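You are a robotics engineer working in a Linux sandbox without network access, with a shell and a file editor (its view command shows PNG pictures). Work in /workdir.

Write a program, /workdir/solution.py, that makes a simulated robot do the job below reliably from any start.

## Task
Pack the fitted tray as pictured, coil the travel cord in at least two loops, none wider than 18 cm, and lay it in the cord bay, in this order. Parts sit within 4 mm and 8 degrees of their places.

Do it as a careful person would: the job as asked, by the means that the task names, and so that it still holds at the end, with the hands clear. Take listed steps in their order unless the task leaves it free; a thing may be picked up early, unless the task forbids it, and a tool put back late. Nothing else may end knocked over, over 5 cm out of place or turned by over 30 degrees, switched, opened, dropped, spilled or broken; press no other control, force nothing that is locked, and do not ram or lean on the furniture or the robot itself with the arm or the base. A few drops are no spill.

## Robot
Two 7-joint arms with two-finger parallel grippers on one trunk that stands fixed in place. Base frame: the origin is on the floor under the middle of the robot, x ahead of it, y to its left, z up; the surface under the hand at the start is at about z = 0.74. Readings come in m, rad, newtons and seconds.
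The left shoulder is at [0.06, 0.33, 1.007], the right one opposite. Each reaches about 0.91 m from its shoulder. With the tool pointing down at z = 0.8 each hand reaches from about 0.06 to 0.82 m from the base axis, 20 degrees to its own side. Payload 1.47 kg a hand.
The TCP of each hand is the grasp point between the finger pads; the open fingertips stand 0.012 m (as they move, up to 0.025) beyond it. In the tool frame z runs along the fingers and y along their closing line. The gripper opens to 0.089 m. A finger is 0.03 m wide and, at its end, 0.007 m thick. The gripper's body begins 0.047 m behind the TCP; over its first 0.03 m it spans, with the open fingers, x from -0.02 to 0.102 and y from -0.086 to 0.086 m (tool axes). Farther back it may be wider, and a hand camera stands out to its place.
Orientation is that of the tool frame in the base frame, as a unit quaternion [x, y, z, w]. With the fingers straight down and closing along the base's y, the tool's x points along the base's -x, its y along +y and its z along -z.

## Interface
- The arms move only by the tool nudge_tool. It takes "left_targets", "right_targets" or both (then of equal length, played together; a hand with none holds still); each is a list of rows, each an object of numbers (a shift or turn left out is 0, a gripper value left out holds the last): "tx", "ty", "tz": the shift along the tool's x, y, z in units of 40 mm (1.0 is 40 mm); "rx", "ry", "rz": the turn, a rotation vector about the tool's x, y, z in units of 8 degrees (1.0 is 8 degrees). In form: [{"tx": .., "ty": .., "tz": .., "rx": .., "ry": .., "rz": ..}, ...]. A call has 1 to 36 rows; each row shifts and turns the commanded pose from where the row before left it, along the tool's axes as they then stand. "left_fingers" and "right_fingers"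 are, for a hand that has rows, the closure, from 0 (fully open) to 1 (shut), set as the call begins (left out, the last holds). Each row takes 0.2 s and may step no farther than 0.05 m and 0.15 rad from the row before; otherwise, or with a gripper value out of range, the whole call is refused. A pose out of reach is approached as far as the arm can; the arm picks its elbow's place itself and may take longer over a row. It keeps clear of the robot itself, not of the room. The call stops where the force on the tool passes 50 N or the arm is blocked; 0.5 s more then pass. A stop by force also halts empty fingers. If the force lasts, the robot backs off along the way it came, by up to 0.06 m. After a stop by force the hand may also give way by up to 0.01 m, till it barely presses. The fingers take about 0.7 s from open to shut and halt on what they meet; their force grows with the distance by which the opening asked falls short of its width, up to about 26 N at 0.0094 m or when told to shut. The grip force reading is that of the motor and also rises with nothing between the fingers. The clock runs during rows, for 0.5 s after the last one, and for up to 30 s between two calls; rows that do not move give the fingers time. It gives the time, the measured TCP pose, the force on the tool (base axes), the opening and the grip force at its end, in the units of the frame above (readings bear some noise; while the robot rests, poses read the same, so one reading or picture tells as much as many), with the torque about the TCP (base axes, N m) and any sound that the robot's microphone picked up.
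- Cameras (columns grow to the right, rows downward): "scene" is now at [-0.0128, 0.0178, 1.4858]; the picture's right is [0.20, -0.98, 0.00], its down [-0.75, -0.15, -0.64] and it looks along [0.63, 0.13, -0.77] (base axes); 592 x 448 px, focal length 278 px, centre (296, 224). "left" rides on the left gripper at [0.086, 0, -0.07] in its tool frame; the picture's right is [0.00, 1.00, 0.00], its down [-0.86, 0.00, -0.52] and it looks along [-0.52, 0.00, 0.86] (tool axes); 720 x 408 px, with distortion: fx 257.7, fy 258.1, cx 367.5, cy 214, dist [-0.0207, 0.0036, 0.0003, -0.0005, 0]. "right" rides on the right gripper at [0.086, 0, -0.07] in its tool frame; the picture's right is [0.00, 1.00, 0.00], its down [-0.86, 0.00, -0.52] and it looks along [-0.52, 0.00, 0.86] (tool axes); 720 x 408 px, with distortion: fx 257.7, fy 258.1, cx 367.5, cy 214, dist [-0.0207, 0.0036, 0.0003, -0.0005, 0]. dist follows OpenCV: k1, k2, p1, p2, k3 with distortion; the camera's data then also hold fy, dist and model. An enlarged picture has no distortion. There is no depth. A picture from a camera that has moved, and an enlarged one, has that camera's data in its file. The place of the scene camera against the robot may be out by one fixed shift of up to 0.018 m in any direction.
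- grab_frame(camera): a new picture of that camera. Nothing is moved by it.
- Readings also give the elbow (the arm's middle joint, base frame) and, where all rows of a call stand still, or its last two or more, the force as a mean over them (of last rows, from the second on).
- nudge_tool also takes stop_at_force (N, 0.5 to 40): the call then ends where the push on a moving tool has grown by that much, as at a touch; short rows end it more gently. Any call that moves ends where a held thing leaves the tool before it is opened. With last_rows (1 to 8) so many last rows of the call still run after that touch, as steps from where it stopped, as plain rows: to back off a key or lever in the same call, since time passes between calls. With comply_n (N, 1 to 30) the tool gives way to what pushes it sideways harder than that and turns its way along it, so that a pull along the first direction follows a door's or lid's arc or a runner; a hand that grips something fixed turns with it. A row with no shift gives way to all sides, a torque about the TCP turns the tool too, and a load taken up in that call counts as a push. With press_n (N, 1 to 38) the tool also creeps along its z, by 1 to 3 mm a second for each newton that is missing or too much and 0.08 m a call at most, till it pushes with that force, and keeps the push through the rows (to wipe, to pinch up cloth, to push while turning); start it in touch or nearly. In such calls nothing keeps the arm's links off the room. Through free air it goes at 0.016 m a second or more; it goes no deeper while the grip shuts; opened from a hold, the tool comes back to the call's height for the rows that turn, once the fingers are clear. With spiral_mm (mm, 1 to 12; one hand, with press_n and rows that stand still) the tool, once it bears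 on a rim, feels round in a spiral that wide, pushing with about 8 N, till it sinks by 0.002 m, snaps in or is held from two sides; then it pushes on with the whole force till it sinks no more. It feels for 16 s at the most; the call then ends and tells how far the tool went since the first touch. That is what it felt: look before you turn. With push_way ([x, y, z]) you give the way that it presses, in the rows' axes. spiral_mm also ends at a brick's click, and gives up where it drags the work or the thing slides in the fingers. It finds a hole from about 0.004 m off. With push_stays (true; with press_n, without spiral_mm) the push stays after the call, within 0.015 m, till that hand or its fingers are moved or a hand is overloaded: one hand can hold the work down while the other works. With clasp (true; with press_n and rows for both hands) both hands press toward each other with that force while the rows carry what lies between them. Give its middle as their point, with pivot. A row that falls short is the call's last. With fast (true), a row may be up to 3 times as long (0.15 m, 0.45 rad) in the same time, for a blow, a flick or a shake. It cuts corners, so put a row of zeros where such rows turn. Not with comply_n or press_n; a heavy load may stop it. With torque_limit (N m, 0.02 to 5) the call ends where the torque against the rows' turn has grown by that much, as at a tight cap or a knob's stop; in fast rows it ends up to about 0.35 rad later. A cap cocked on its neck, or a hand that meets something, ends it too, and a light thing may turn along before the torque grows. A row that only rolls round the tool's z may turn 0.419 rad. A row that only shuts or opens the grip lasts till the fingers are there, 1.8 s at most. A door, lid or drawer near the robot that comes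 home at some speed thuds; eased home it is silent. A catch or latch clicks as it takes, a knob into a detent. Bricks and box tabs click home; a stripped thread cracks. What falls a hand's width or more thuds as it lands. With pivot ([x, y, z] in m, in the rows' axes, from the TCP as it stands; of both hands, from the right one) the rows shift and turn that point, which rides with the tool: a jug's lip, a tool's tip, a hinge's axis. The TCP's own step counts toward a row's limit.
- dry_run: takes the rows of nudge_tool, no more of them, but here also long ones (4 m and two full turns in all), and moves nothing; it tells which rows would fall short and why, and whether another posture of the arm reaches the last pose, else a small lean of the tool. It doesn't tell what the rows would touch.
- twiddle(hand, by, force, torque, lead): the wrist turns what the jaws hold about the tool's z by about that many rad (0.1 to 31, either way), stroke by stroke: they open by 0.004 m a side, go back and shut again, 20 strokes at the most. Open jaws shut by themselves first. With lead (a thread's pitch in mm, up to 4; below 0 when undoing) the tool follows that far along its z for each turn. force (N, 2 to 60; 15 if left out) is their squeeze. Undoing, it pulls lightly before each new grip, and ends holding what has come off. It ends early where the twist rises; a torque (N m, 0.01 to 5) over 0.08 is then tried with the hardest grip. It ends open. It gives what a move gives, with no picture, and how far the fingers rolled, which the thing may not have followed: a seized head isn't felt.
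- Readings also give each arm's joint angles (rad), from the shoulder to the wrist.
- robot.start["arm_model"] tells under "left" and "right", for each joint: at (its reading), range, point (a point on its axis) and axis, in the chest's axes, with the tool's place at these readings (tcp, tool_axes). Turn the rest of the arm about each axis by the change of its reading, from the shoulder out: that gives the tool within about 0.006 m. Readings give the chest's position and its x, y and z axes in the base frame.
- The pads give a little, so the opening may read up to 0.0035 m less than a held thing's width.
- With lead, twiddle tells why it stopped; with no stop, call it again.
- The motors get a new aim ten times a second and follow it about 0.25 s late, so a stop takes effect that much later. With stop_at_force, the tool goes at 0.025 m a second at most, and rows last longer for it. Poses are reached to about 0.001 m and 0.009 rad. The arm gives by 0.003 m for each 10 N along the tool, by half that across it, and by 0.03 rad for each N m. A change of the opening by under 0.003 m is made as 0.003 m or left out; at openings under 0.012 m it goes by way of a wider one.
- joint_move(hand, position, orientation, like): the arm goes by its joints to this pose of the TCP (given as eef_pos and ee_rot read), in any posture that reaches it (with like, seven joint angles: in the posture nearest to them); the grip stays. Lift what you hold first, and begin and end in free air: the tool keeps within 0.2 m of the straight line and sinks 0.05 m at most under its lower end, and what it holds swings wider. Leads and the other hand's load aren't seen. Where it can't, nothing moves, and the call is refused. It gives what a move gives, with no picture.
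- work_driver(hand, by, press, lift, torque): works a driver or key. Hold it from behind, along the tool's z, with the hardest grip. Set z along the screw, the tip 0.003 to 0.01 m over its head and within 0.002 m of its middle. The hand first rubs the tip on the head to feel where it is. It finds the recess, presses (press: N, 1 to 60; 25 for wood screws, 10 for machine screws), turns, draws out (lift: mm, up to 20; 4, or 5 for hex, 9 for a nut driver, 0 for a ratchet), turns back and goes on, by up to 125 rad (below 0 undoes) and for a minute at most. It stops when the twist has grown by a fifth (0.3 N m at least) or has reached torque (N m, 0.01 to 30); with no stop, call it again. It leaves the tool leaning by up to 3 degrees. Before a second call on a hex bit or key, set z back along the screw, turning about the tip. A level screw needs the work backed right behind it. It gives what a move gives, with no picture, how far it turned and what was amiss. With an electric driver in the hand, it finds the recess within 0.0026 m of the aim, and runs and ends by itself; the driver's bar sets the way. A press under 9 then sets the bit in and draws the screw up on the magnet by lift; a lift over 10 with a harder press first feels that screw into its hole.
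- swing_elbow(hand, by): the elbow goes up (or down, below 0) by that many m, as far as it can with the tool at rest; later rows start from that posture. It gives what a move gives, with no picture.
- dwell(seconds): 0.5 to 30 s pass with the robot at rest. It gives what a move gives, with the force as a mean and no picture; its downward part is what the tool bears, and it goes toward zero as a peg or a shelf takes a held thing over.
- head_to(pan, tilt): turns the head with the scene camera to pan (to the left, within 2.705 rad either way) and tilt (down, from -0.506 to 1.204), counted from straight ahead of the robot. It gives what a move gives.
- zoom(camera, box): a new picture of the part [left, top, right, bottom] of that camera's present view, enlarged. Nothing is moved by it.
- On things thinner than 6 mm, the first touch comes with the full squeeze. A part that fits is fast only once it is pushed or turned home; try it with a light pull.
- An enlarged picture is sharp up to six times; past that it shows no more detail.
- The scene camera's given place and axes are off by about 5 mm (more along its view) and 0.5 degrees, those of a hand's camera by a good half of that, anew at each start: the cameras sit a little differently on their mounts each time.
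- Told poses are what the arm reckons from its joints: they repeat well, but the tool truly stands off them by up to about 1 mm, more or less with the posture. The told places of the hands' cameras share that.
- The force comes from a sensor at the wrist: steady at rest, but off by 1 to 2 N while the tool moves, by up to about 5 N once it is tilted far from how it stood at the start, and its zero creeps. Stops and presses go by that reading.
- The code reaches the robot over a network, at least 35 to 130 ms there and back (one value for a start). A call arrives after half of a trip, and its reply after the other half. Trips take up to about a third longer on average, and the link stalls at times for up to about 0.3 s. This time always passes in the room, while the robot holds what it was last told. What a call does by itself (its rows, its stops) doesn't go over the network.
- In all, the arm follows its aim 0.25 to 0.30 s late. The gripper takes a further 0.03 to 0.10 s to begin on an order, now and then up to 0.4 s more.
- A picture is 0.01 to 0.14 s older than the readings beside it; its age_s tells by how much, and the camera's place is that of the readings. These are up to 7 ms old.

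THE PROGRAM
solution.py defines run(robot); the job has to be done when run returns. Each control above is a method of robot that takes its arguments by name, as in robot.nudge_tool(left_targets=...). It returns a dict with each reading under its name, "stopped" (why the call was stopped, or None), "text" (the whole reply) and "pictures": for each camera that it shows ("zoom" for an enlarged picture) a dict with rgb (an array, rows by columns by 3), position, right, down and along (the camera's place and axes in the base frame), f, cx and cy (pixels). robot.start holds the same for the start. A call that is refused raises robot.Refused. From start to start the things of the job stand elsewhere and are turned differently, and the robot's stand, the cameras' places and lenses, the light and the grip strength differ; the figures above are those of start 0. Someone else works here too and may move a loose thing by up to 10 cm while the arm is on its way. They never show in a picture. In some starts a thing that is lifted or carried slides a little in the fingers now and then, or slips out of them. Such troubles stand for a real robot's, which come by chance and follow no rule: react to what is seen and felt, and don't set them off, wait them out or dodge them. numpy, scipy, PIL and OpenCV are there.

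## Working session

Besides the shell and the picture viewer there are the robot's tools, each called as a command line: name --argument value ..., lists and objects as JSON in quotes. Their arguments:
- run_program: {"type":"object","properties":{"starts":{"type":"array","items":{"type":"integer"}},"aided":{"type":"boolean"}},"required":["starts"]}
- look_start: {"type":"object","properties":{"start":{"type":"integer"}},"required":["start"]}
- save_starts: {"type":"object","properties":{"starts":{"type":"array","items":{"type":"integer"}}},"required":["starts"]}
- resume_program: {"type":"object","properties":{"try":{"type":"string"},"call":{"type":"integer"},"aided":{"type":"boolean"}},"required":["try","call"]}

Start 0 reads:
time: 0.0
left_eef_pos: [0.3794, 0.0953, 1.0783]
left_ee_rot: [0.0, 1.0, 0.0, 0.0]
left_wrist_force: [0.0, 0.0, 0.0]
left_ft_torque: [0.0, 0.0, 0.0]
left_finger_gap: 0.0889
left_gripper_force: 0.1
left_joint angles: [0.747, -0.279, -0.098, 2.007, -0.026, 1.412, -2.484]
left_elbow: [0.0411, 0.3542, 1.3032]
right_eef_pos: [0.4267, -0.1776, 1.0095]
right_ee_rot: [0.002, 1.0, -0.001, 0.0]
right_wrist_force: [0.0, 0.0, 0.0]
right_ft_torque: [0.0, 0.0, 0.0]
right_finger_gap: 0.0889
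right_gripper_force: 0.1
right_joint angles: [1.431, -0.454, -0.881, 2.18, -0.363, 1.281, -2.429]
right_elbow: [0.087, -0.4329, 1.285]
chest position: [-0.0001, 0.0001, 1.007]
chest axes: [[1.0, 0.0004, 0.0], [-0.0004, 1.0, 0.0], [0.0, 0.0, 1.0]]
head pan, tilt: [0.197, 0.871]
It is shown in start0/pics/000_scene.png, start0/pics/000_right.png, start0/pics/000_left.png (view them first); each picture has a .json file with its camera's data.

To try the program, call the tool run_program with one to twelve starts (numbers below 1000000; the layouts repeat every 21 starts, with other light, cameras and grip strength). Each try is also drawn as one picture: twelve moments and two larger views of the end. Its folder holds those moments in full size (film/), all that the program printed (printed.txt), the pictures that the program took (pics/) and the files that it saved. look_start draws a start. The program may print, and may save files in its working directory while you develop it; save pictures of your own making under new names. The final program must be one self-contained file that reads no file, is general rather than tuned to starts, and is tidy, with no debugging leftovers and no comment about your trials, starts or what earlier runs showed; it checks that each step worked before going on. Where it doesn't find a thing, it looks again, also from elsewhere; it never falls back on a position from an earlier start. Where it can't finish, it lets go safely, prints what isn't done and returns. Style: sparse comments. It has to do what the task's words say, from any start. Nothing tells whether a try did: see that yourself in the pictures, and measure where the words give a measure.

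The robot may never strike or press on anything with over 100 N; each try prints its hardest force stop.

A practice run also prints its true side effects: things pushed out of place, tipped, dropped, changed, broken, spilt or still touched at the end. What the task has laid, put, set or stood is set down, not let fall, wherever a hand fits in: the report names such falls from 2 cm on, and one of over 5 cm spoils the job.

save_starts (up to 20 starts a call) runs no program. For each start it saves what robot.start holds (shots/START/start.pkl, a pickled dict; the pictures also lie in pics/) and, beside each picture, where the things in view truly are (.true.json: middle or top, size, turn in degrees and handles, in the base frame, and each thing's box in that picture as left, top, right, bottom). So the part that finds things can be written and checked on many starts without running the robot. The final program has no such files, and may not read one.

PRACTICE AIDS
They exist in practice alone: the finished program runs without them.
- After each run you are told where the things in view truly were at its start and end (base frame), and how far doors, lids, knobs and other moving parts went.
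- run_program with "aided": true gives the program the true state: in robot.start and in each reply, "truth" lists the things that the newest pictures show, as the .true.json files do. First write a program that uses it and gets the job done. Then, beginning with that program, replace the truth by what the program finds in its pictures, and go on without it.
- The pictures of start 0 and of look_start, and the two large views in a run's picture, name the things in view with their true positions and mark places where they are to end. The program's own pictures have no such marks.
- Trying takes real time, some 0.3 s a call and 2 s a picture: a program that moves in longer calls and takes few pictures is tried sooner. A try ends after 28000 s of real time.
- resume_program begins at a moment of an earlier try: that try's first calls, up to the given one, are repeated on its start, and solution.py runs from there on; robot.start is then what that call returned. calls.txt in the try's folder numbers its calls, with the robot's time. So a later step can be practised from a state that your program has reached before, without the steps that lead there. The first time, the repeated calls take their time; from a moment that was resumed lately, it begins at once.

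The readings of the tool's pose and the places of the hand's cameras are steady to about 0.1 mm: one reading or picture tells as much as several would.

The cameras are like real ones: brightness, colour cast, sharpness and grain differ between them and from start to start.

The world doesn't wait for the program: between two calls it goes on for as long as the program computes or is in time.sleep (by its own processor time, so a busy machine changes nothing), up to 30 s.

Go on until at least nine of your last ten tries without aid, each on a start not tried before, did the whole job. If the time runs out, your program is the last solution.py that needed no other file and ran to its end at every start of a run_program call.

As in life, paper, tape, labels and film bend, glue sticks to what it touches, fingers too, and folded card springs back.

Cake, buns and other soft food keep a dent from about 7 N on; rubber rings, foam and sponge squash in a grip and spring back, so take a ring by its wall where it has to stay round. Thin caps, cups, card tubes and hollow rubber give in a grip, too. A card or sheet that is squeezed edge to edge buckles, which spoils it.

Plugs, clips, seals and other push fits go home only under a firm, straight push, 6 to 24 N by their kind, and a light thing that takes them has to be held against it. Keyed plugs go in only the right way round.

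```bash
cd /workdir; ls -laR . | head -50; cat start0/pics/*.json; nproc; free -g; python3 -V; pip list 2>/dev/null
```

```text
.:
total 16
drwxr-xr-x  4 agent agent 4096 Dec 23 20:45 .
drwxr-xr-x 22 root  root  4096 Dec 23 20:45 ..
drwxr-xr-x  2 agent agent 4096 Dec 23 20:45 pics
drwxr-xr-x  3 agent agent 4096 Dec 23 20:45 start0

./pics:
total 8
drwxr-xr-x 2 agent agent 4096 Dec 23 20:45 .
drwxr-xr-x 4 agent agent 4096 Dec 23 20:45 ..

./start0:
total 12
drwxr-xr-x 3 agent agent 4096 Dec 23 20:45 .
drwxr-xr-x 4 agent agent 4096 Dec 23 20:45 ..
drwxr-xr-x 2 agent agent 4096 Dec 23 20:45 pics

./start0/pics:
total 1196
drwxr-xr-x 2 agent agent   4096 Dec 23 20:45 .
drwxr-xr-x 3 agent agent   4096 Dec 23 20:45 ..
-rw-r--r-- 1 agent agent    273 Jan  1  1970 000_left.json
-rw-r--r-- 1 agent agent 362492 Jan  1  1970 000_left.png
-rw-r--r-- 1 agent agent    277 Jan  1  1970 000_right.json
-rw-r--r-- 1 agent agent 432611 Jan  1  1970 000_right.png
-rw-r--r-- 1 agent agent    197 Jan  1  1970 000_scene.json
-rw-r--r-- 1 agent agent 402995 Jan  1  1970 000_scene.png
{"position": [0.2926, 0.0964, 1.1483], "right": [-0.0007, 1.0, 0.002], "down": [0.8565, -0.0005, 0.5161], "along": [0.5161, 0.002, -0.8565], "f": 257.7, "cx": 367.5, "cy": 214.0, "fy": 258.1, "dist": [-0.0207, 0.0036, 0.0003, -0.0005, 0], "model": "radial", "age_s": 0.117}{"position": [0.3402, -0.1772, 1.0805], "right": [0.0027, 1.0, -0.0001], "down": [0.8561, -0.0023, 0.5168], "along": [0.5168, -0.0014, -0.8561], "f": 257.7, "cx": 367.5, "cy": 214.0, "fy": 258.1, "dist": [-0.0207, 0.0036, 0.0003, -0.0005, 0], "model": "radial", "age_s": 0.125}{"position": [-0.0128, 0.0178, 1.4858], "right": [0.1963, -0.9805, 0.0], "down": [-0.7501, -0.1502, -0.644], "along": [0.6315, 0.1264, -0.765], "f": 278.1, "cx": 296.0, "cy":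 224.0, "age_s": 0.113}2
               total        used        free      shared  buff/cache   available
Mem:               3           0           3           0           0           3
Swap:              0           0           0
Python 3.13.15
```

View /workdir/start0/pics/000_scene.png

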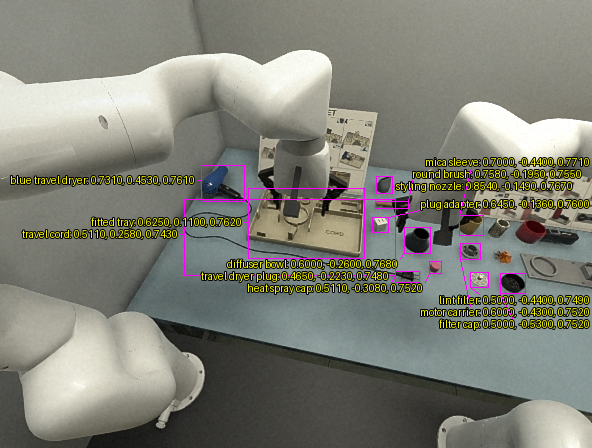

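View /workdir/start0/pics/000_right.png

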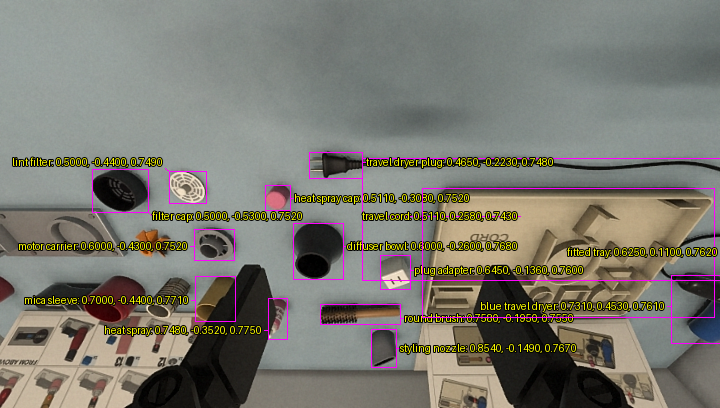

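View /workdir/start0/pics/000_left.png

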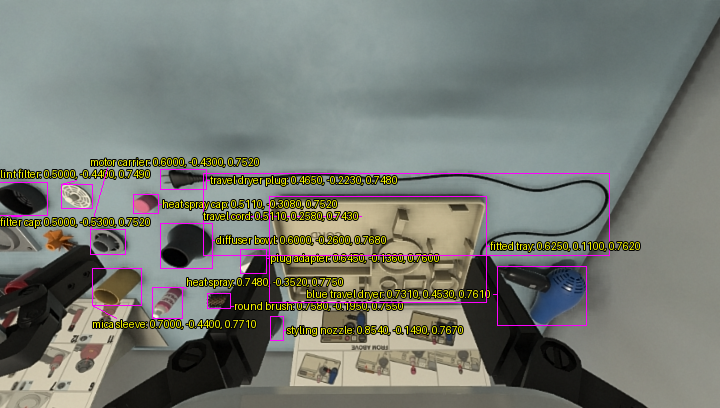

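save_starts --starts '[0,1,2,3,4,5,6,7,8,9,10,11,12,13,14,15,16,17,18,19]'

```text
shots/0: start.pkl, pics/000_scene.true.json, pics/000_right.true.json, pics/000_left.true.json
shots/1: start.pkl, pics/000_scene.true.json, pics/000_right.true.json, pics/000_left.true.json
shots/2: start.pkl, pics/000_scene.true.json, pics/000_right.true.json, pics/000_left.true.json
shots/3: start.pkl, pics/000_scene.true.json, pics/000_right.true.json, pics/000_left.true.json
shots/4: start.pkl, pics/000_scene.true.json, pics/000_right.true.json, pics/000_left.true.json
shots/5: start.pkl, pics/000_scene.true.json, pics/000_right.true.json, pics/000_left.true.json
shots/6: start.pkl, pics/000_scene.true.json, pics/000_right.true.json, pics/000_left.true.json
shots/7: start.pkl, pics/000_scene.true.json, pics/000_right.true.json, pics/000_left.true.json
shots/8: start.pkl, pics/000_scene.true.json, pics/000_right.true.json, pics/000_left.true.json
shots/9: start.pkl, pics/000_scene.true.json, pics/000_right.true.json, pics/000_left.true.json
shots/10: start.pkl, pics/000_scene.true.json, pics/000_right.true.json, pics/000_left.true.json
shots/11: start.pkl, pics/000_scene.true.json, pics/000_right.true.json, pics/000_left.true.json
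shots/12: start.pkl, pics/000_scene.true.json, pics/000_right.true.json, pics/000_left.true.json
shots/13: start.pkl, pics/000_scene.true.json, pics/000_right.true.json, pics/000_left.true.json
shots/14: start.pkl, pics/000_scene.true.json, pics/000_right.true.json, pics/000_left.true.json
shots/15: start.pkl, pics/000_scene.true.json, pics/000_right.true.json, pics/000_left.true.json
shots/16: start.pkl, pics/000_scene.true.json, pics/000_right.true.json, pics/000_left.true.json
shots/17: start.pkl, pics/000_scene.true.json, pics/000_right.true.json, pics/000_left.true.json
shots/18: start.pkl, pics/000_scene.true.json, pics/000_right.true.json, pics/000_left.true.json
shots/19: start.pkl, pics/000_scene.true.json, pics/000_right.true.json, pics/000_left.true.json
```

look_start --start 1

```text
time: 0.0
left_eef_pos: [0.4928, 0.1175, 1.0232]
left_ee_rot: [0.0, 1.0, 0.0, 0.0]
left_wrist_force: [0.0, 0.0, 0.0]
left_ft_torque: [0.0, 0.0, 0.0]
left_finger_gap: 0.0887
left_gripper_force: 0.0
left_joint angles: [0.368, 0.012, 0.089, 1.864, -0.002, 1.265, -2.684]
left_elbow: [0.111, 0.305, 1.2988]
right_eef_pos: [0.5493, -0.3509, 1.0289]
right_ee_rot: [-0.001, 1.0, 0.0, 0.001]
right_wrist_force: [0.0, 0.0, 0.0]
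right_ft_torque: [0.0, 0.0, 0.0]
right_finger_gap: 0.0887
right_gripper_force: 0.0
right_joint angles: [-1.831, -0.497, 1.51, 1.796, 0.504, 1.401, 2.719]
right_elbow: [0.146, -0.211, 1.266]
chest position: [0.0001, -0.0, 1.0069]
chest axes: [[1.0, 0.0, 0.0], [0.0, 1.0, 0.0], [0.0, 0.0, 1.0]]
head pan, tilt: [0.124, 0.888]
pictures: runs/002_start1/pics/000_scene.png, runs/002_start1/pics/000_right.png, runs/002_start1/pics/000_left.png
```

```bash
cd /workdir; ls shots/0 shots/0/pics; cat shots/0/pics/000_scene.true.json; echo; cat shots/0/pics/000_left.true.json; echo; python3 -c "
import pickle
d=pickle.load(open('shots/0/start.pkl','rb'))
for k,v in d.items():
    if k=='pictures':
        for c,p in v.items(): print(c,{a:(b.shape if hasattr(b,'shape') and b.ndim==3 else b) for a,b in p.items()})
    else: print(k,v)
"
```

```text
shots/0:
pics
start.pkl

shots/0/pics:
000_left.json
000_left.png
000_left.true.json
000_right.json
000_right.png
000_right.true.json
000_scene.json
000_scene.png
000_scene.true.json
{"time_s": 0.0, "things": [{"name": "blue travel dryer", "centre": [0.731, 0.453, 0.761], "size": [0.174, 0.072, 0.162], "yaw": -92.0, "tilt": 98, "foot_top_z": [0.694, 0.827], "box": [201, 165, 244, 201]}, {"name": "diffuser bowl", "centre": [0.6, -0.26, 0.768], "size": [0.08, 0.08, 0.056], "yaw": -70.0, "tilt": 0, "foot_top_z": [0.74, 0.796], "box": [404, 227, 430, 253]}, {"name": "styling nozzle", "centre": [0.854, -0.149, 0.767], "size": [0.056, 0.051, 0.054], "yaw": 129.0, "tilt": 0, "foot_top_z": [0.74, 0.794], "box": [376, 176, 392, 193]}, {"name": "plug adapter", "centre": [0.645, -0.136, 0.76], "size": [0.038, 0.032, 0.04], "yaw": -63.0, "tilt": 0, "foot_top_z": [0.74, 0.78], "box": [372, 217, 388, 232]}, {"name": "heat spray", "centre": [0.748, -0.352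, 0.775], "size": [0.028, 0.028, 0.07], "yaw": 129.0, "tilt": 0, "foot_top_z": [0.74, 0.81]}, {"name": "round brush", "centre": [0.758, -0.195, 0.755], "size": [0.15, 0.032, 0.032], "yaw": -85.0, "tilt": 15, "foot_top_z": [0.736, 0.775], "box": [375, 201, 408, 208]}, {"name": "heat spray cap", "centre": [0.511, -0.308, 0.752], "size": [0.028, 0.028, 0.024], "yaw": -66.0, "tilt": 0, "foot_top_z": [0.74, 0.764], "box": [429, 261, 441, 273]}, {"name": "travel cord", "centre": [0.511, 0.258, 0.743], "corners": [[0.465, -0.19, 0.746], [0.465, -0.19, 0.746], [0.569, 0.518, 0.742], [0.493, 0.525, 0.742]], "top_z": 0.748, "box": [184, 199, 395, 275]}, {"name": "cord bay", "top": [0.586, 0.012, 0.745], "size": [0.168, 0.16], "yaw": -90.0}, {"name": "travel dryer plug", "centre": [0.465, -0.223, 0.748], "size": [0.034, 0.018, 0.069], "yaw": -180.0, "tilt": 94, "foot_top_z": [0.736, 0.761], "box": [395, 271, 419, 282]}, {"name": "lint filter", "centre": [0.5, -0.44, 0.749], "size": [0.049, 0.049, 0.018], "yaw": -90.0, "tilt": 0, "foot_top_z": [0.74, 0.758], "box": [470, 272, 488, 287]}, {"name": "motor carrier", "centre": [0.6, -0.43, 0.752], "size": [0.061, 0.061, 0.024], "yaw": -90.0, "tilt": 0, "foot_top_z": [0.74, 0.764], "box": [460, 243, 480, 259]}, {"name": "fitted tray", "centre": [0.625, 0.11, 0.762], "size": [0.376, 0.25, 0.043], "yaw": -90.0, "tilt": 0, "foot_top_z": [0.74, 0.783], "box": [248, 188, 364, 258]}, {"name": "filter cap", "centre": [0.5, -0.53, 0.752], "size": [0.057, 0.057, 0.024], "yaw": -90.0, "tilt": 0, "foot_top_z": [0.74, 0.764], "box": [500, 273, 525, 293]}, {"name": "mica sleeve", "centre": [0.7, -0.44, 0.771], "size": [0.048, 0.048, 0.062], "yaw": -90.0, "tilt": 0, "foot_top_z": [0.74, 0.802], "box": [459, 215, 483, 235]}]}
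{"time_s": 0.0, "things": [{"name": "blue travel dryer", "centre": [0.731, 0.453, 0.761], "size": [0.174, 0.072, 0.162], "yaw": -92.0, "tilt": 98, "foot_top_z": [0.694, 0.827], "box": [497, 266, 586, 325]}, {"name": "diffuser bowl", "centre": [0.6, -0.26, 0.768], "size": [0.08, 0.08, 0.056], "yaw": -70.0, "tilt": 0, "foot_top_z": [0.74, 0.796], "box": [160, 223, 212, 268]}, {"name": "styling nozzle", "centre": [0.854, -0.149, 0.767], "size": [0.056, 0.051, 0.054], "yaw": 129.0, "tilt": 0, "foot_top_z": [0.74, 0.794], "box": [270, 316, 283, 340]}, {"name": "plug adapter", "centre": [0.645, -0.136, 0.76], "size": [0.038, 0.032, 0.04], "yaw": -63.0, "tilt": 0, "foot_top_z": [0.74, 0.78], "box": [240, 249, 266, 273]}, {"name": "heat spray", "centre": [0.748, -0.352, 0.775], "size": [0.028, 0.028, 0.07], "yaw": 129.0, "tilt": 0, "foot_top_z": [0.74, 0.81], "box": [152, 287, 182, 318]}, {"name": "round brush", "centre": [0.758, -0.195, 0.755], "size": [0.15, 0.032, 0.032], "yaw": -85.0, "tilt": 15, "foot_top_z": [0.736, 0.775], "box": [207, 293, 230, 308]}, {"name": "heat spray cap", "centre": [0.511, -0.308, 0.752], "size": [0.028, 0.028, 0.024], "yaw": -66.0, "tilt": 0, "foot_top_z": [0.74, 0.764], "box": [133, 194, 158, 213]}, {"name": "travel cord", "centre": [0.511, 0.258, 0.743], "corners": [[0.465, -0.19, 0.746], [0.465, -0.19, 0.746], [0.569, 0.518, 0.742], [0.493, 0.525, 0.742]], "top_z": 0.748, "box": [203, 173, 609, 255]}, {"name": "cord bay", "top": [0.586, 0.012, 0.745], "size": [0.168, 0.16], "yaw": -90.0}, {"name": "travel dryer plug", "centre": [0.465, -0.223, 0.748], "size": [0.034, 0.018, 0.069], "yaw": -180.0, "tilt": 94, "foot_top_z": [0.736, 0.761], "box": [160, 169, 206, 189]}, {"name": "lint filter", "centre": [0.5, -0.44, 0.749], "size": [0.049, 0.049,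 0.018], "yaw": -90.0, "tilt": 0, "foot_top_z": [0.74, 0.758], "box": [61, 184, 92, 208]}, {"name": "motor carrier", "centre": [0.6, -0.43, 0.752], "size": [0.061, 0.061, 0.024], "yaw": -90.0, "tilt": 0, "foot_top_z": [0.74, 0.764], "box": [90, 229, 125, 254]}, {"name": "fitted tray", "centre": [0.625, 0.11, 0.762], "size": [0.376, 0.25, 0.043], "yaw": -90.0, "tilt": 0, "foot_top_z": [0.74, 0.783], "box": [269, 196, 486, 302]}, {"name": "filter cap", "centre": [0.5, -0.53, 0.752], "size": [0.057, 0.057, 0.024], "yaw": -90.0, "tilt": 0, "foot_top_z": [0.74, 0.764], "box": [-4, 182, 47, 215]}, {"name": "mica sleeve", "centre": [0.7, -0.44, 0.771], "size": [0.048, 0.048, 0.062], "yaw": -90.0, "tilt": 0, "foot_top_z": [0.74, 0.802], "box": [92, 268, 141, 305]}]}
stopped None
text time: 0.0
left_eef_pos: [0.3794, 0.0953, 1.0783]
left_ee_rot: [0.0, 1.0, 0.0, 0.0]
left_wrist_force: [0.0, 0.0, 0.0]
left_ft_torque: [0.0, 0.0, 0.0]
left_finger_gap: 0.0889
left_gripper_force: 0.1
left_joint angles: [0.747, -0.279, -0.098, 2.007, -0.026, 1.412, -2.484]
left_elbow: [0.0411, 0.3542, 1.3032]
right_eef_pos: [0.4267, -0.1776, 1.0095]
right_ee_rot: [0.002, 1.0, -0.001, 0.0]
right_wrist_force: [0.0, 0.0, 0.0]
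right_ft_torque: [0.0, 0.0, 0.0]
right_finger_gap: 0.0889
right_gripper_force: 0.1
right_joint angles: [1.431, -0.454, -0.881, 2.18, -0.363, 1.281, -2.429]
right_elbow: [0.087, -0.4329, 1.285]
chest position: [-0.0001, 0.0001, 1.007]
chest axes: [[1.0, 0.0004, 0.0], [-0.0004, 1.0, 0.0], [0.0, 0.0, 1.0]]
head pan, tilt: [0.197, 0.871]
time 0.0
left_eef_pos [0.3794, 0.0953, 1.0783]
left_ee_rot [0.0, 1.0, 0.0, 0.0]
left_wrist_force [0.0, 0.0, 0.0]
left_ft_torque [0.0, 0.0, 0.0]
left_finger_gap 0.0889
left_gripper_force 0.1
left_joint angles [0.747, -0.279, -0.098, 2.007, -0.026, 1.412, -2.484]
left_elbow [0.0411, 0.3542, 1.3032]
right_eef_pos [0.4267, -0.1776, 1.0095]
right_ee_rot [0.002, 1.0, -0.001, 0.0]
right_wrist_force [0.0, 0.0, 0.0]
right_ft_torque [0.0, 0.0, 0.0]
right_finger_gap 0.0889
right_gripper_force 0.1
right_joint angles [1.431, -0.454, -0.881, 2.18, -0.363, 1.281, -2.429]
right_elbow [0.087, -0.4329, 1.285]
chest position [-0.0001, 0.0001, 1.007]
chest axes [[1.0, 0.0004, 0.0], [-0.0004, 1.0, 0.0], [0.0, 0.0, 1.0]]
head pan, tilt [0.197, 0.871]
scene {'position': array([-0.0128,  0.0178,  1.4858]), 'right': array([ 0.1963, -0.9805,  0.    ]), 'down': array([-0.7501, -0.1502, -0.644 ]), 'along': array([ 0.6315,  0.1264, -0.765 ]), 'f': 278.1, 'cx': 296.0, 'cy': 224.0, 'age_s': 0.113, 'rgb': (448, 592, 3)}
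right {'position': array([ 0.3402, -0.1772,  1.0805]), 'right': array([ 2.7e-03,  1.0e+00, -1.0e-04]), 'down': array([ 0.8561, -0.0023,  0.5168]), 'along': array([ 0.5168, -0.0014, -0.8561]), 'f': 257.7, 'cx': 367.5, 'cy': 214.0, 'fy': 258.1, 'dist': array([-0.0207,  0.0036,  0.0003, -0.0005,  0.    ]), 'model': 'radial', 'age_s': 0.125, 'rgb': (408, 720, 3)}
left {'position': array([0.2926, 0.0964, 1.1483]), 'right': array([-7.e-04,  1.e+00,  2.e-03]), 'down': array([ 8.565e-01, -5.000e-04,  5.161e-01]), 'along': array([ 0.5161,  0.002 , -0.8565]), 'f': 257.7, 'cx': 367.5, 'cy': 214.0, 'fy': 258.1, 'dist': array([-0.0207,  0.0036,  0.0003, -0.0005,  0.    ]), 'model': 'radial', 'age_s': 0.117, 'rgb': (408, 720, 3)}
arm_model {'left': {'at': [0.7477, -0.27855, -0.09721, 2.0073, -0.02688, 1.41249, -2.48308], 'range': [[-3.05433, 3.05433], [-2.02458, 2.05949], [-3.05433, 3.05433], [-0.05236, 3.15905], [-3.05433, 3.05433], [-1.65806, 3.10669], [-3.05433, 3.05433]], 'point': [[0.06, 0.33, 0.0], [0.06, 0.33, 0.0], [0.0009, 0.3848, 0.2817], [0.0412, 0.3543, 0.2961], [0.3197, 0.1416, 0.3183], [0.3197, 0.1416, 0.3183], [0.3797, 0.0951, 0.2212]], 'axis': [[0.0, 0.0, -1.0], [0.68, 0.7332, 0.0], [0.2016, -0.1869, -0.9615], [0.6083, 0.7933, -0.0267], [-0.7809, 0.6042, 0.1585], [0.6119, 0.7909, -0.0001], [0.0008, -0.0005, 1.0]], 'slides': [False, False, False, False, False, False, False], 'tcp': [0.3796, 0.0952, 0.0714], 'tool_axes': [[-1.0, -0.0001, 0.0008], [-0.0001, 1.0, 0.0005], [-0.0008, 0.0005, -1.0]]}, 'right': {'at': [1.4303, -0.45361, -0.88191, 2.18061, -0.36216, 1.28177, -2.4288], 'range': [[-3.05433, 3.05433], [-2.02458, 2.05949], [-3.05433, 3.05433], [-0.05236, 3.15905], [-3.05433, 3.05433], [-1.65806, 3.10669], [-3.05433, 3.05433]], 'point': [[0.06, -0.33, 0.0], [0.06, -0.33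, 0.0], [0.042, -0.4572, 0.2634], [0.0863, -0.4331, 0.278], [0.369, -0.2268, 0.2494], [0.369, -0.2268, 0.2494], [0.4267, -0.1775, 0.1523]], 'axis': [[0.0, 0.0, 1.0], [-0.9901, 0.14, 0.0], [-0.0614, -0.434, 0.8988], [-0.5322, 0.7761, 0.3383], [0.7273, 0.6237, -0.2864], [-0.6512, 0.7589, -0.0012], [-0.0003, -0.0019, -1.0]], 'slides': [False, False, False, False, False, False, False], 'tcp': [0.4266, -0.1777, 0.0025], 'tool_axes': [[-1.0, 0.0035, 0.0003], [0.0035, 1.0, -0.0019], [-0.0003, -0.0019, -1.0]]}}
```

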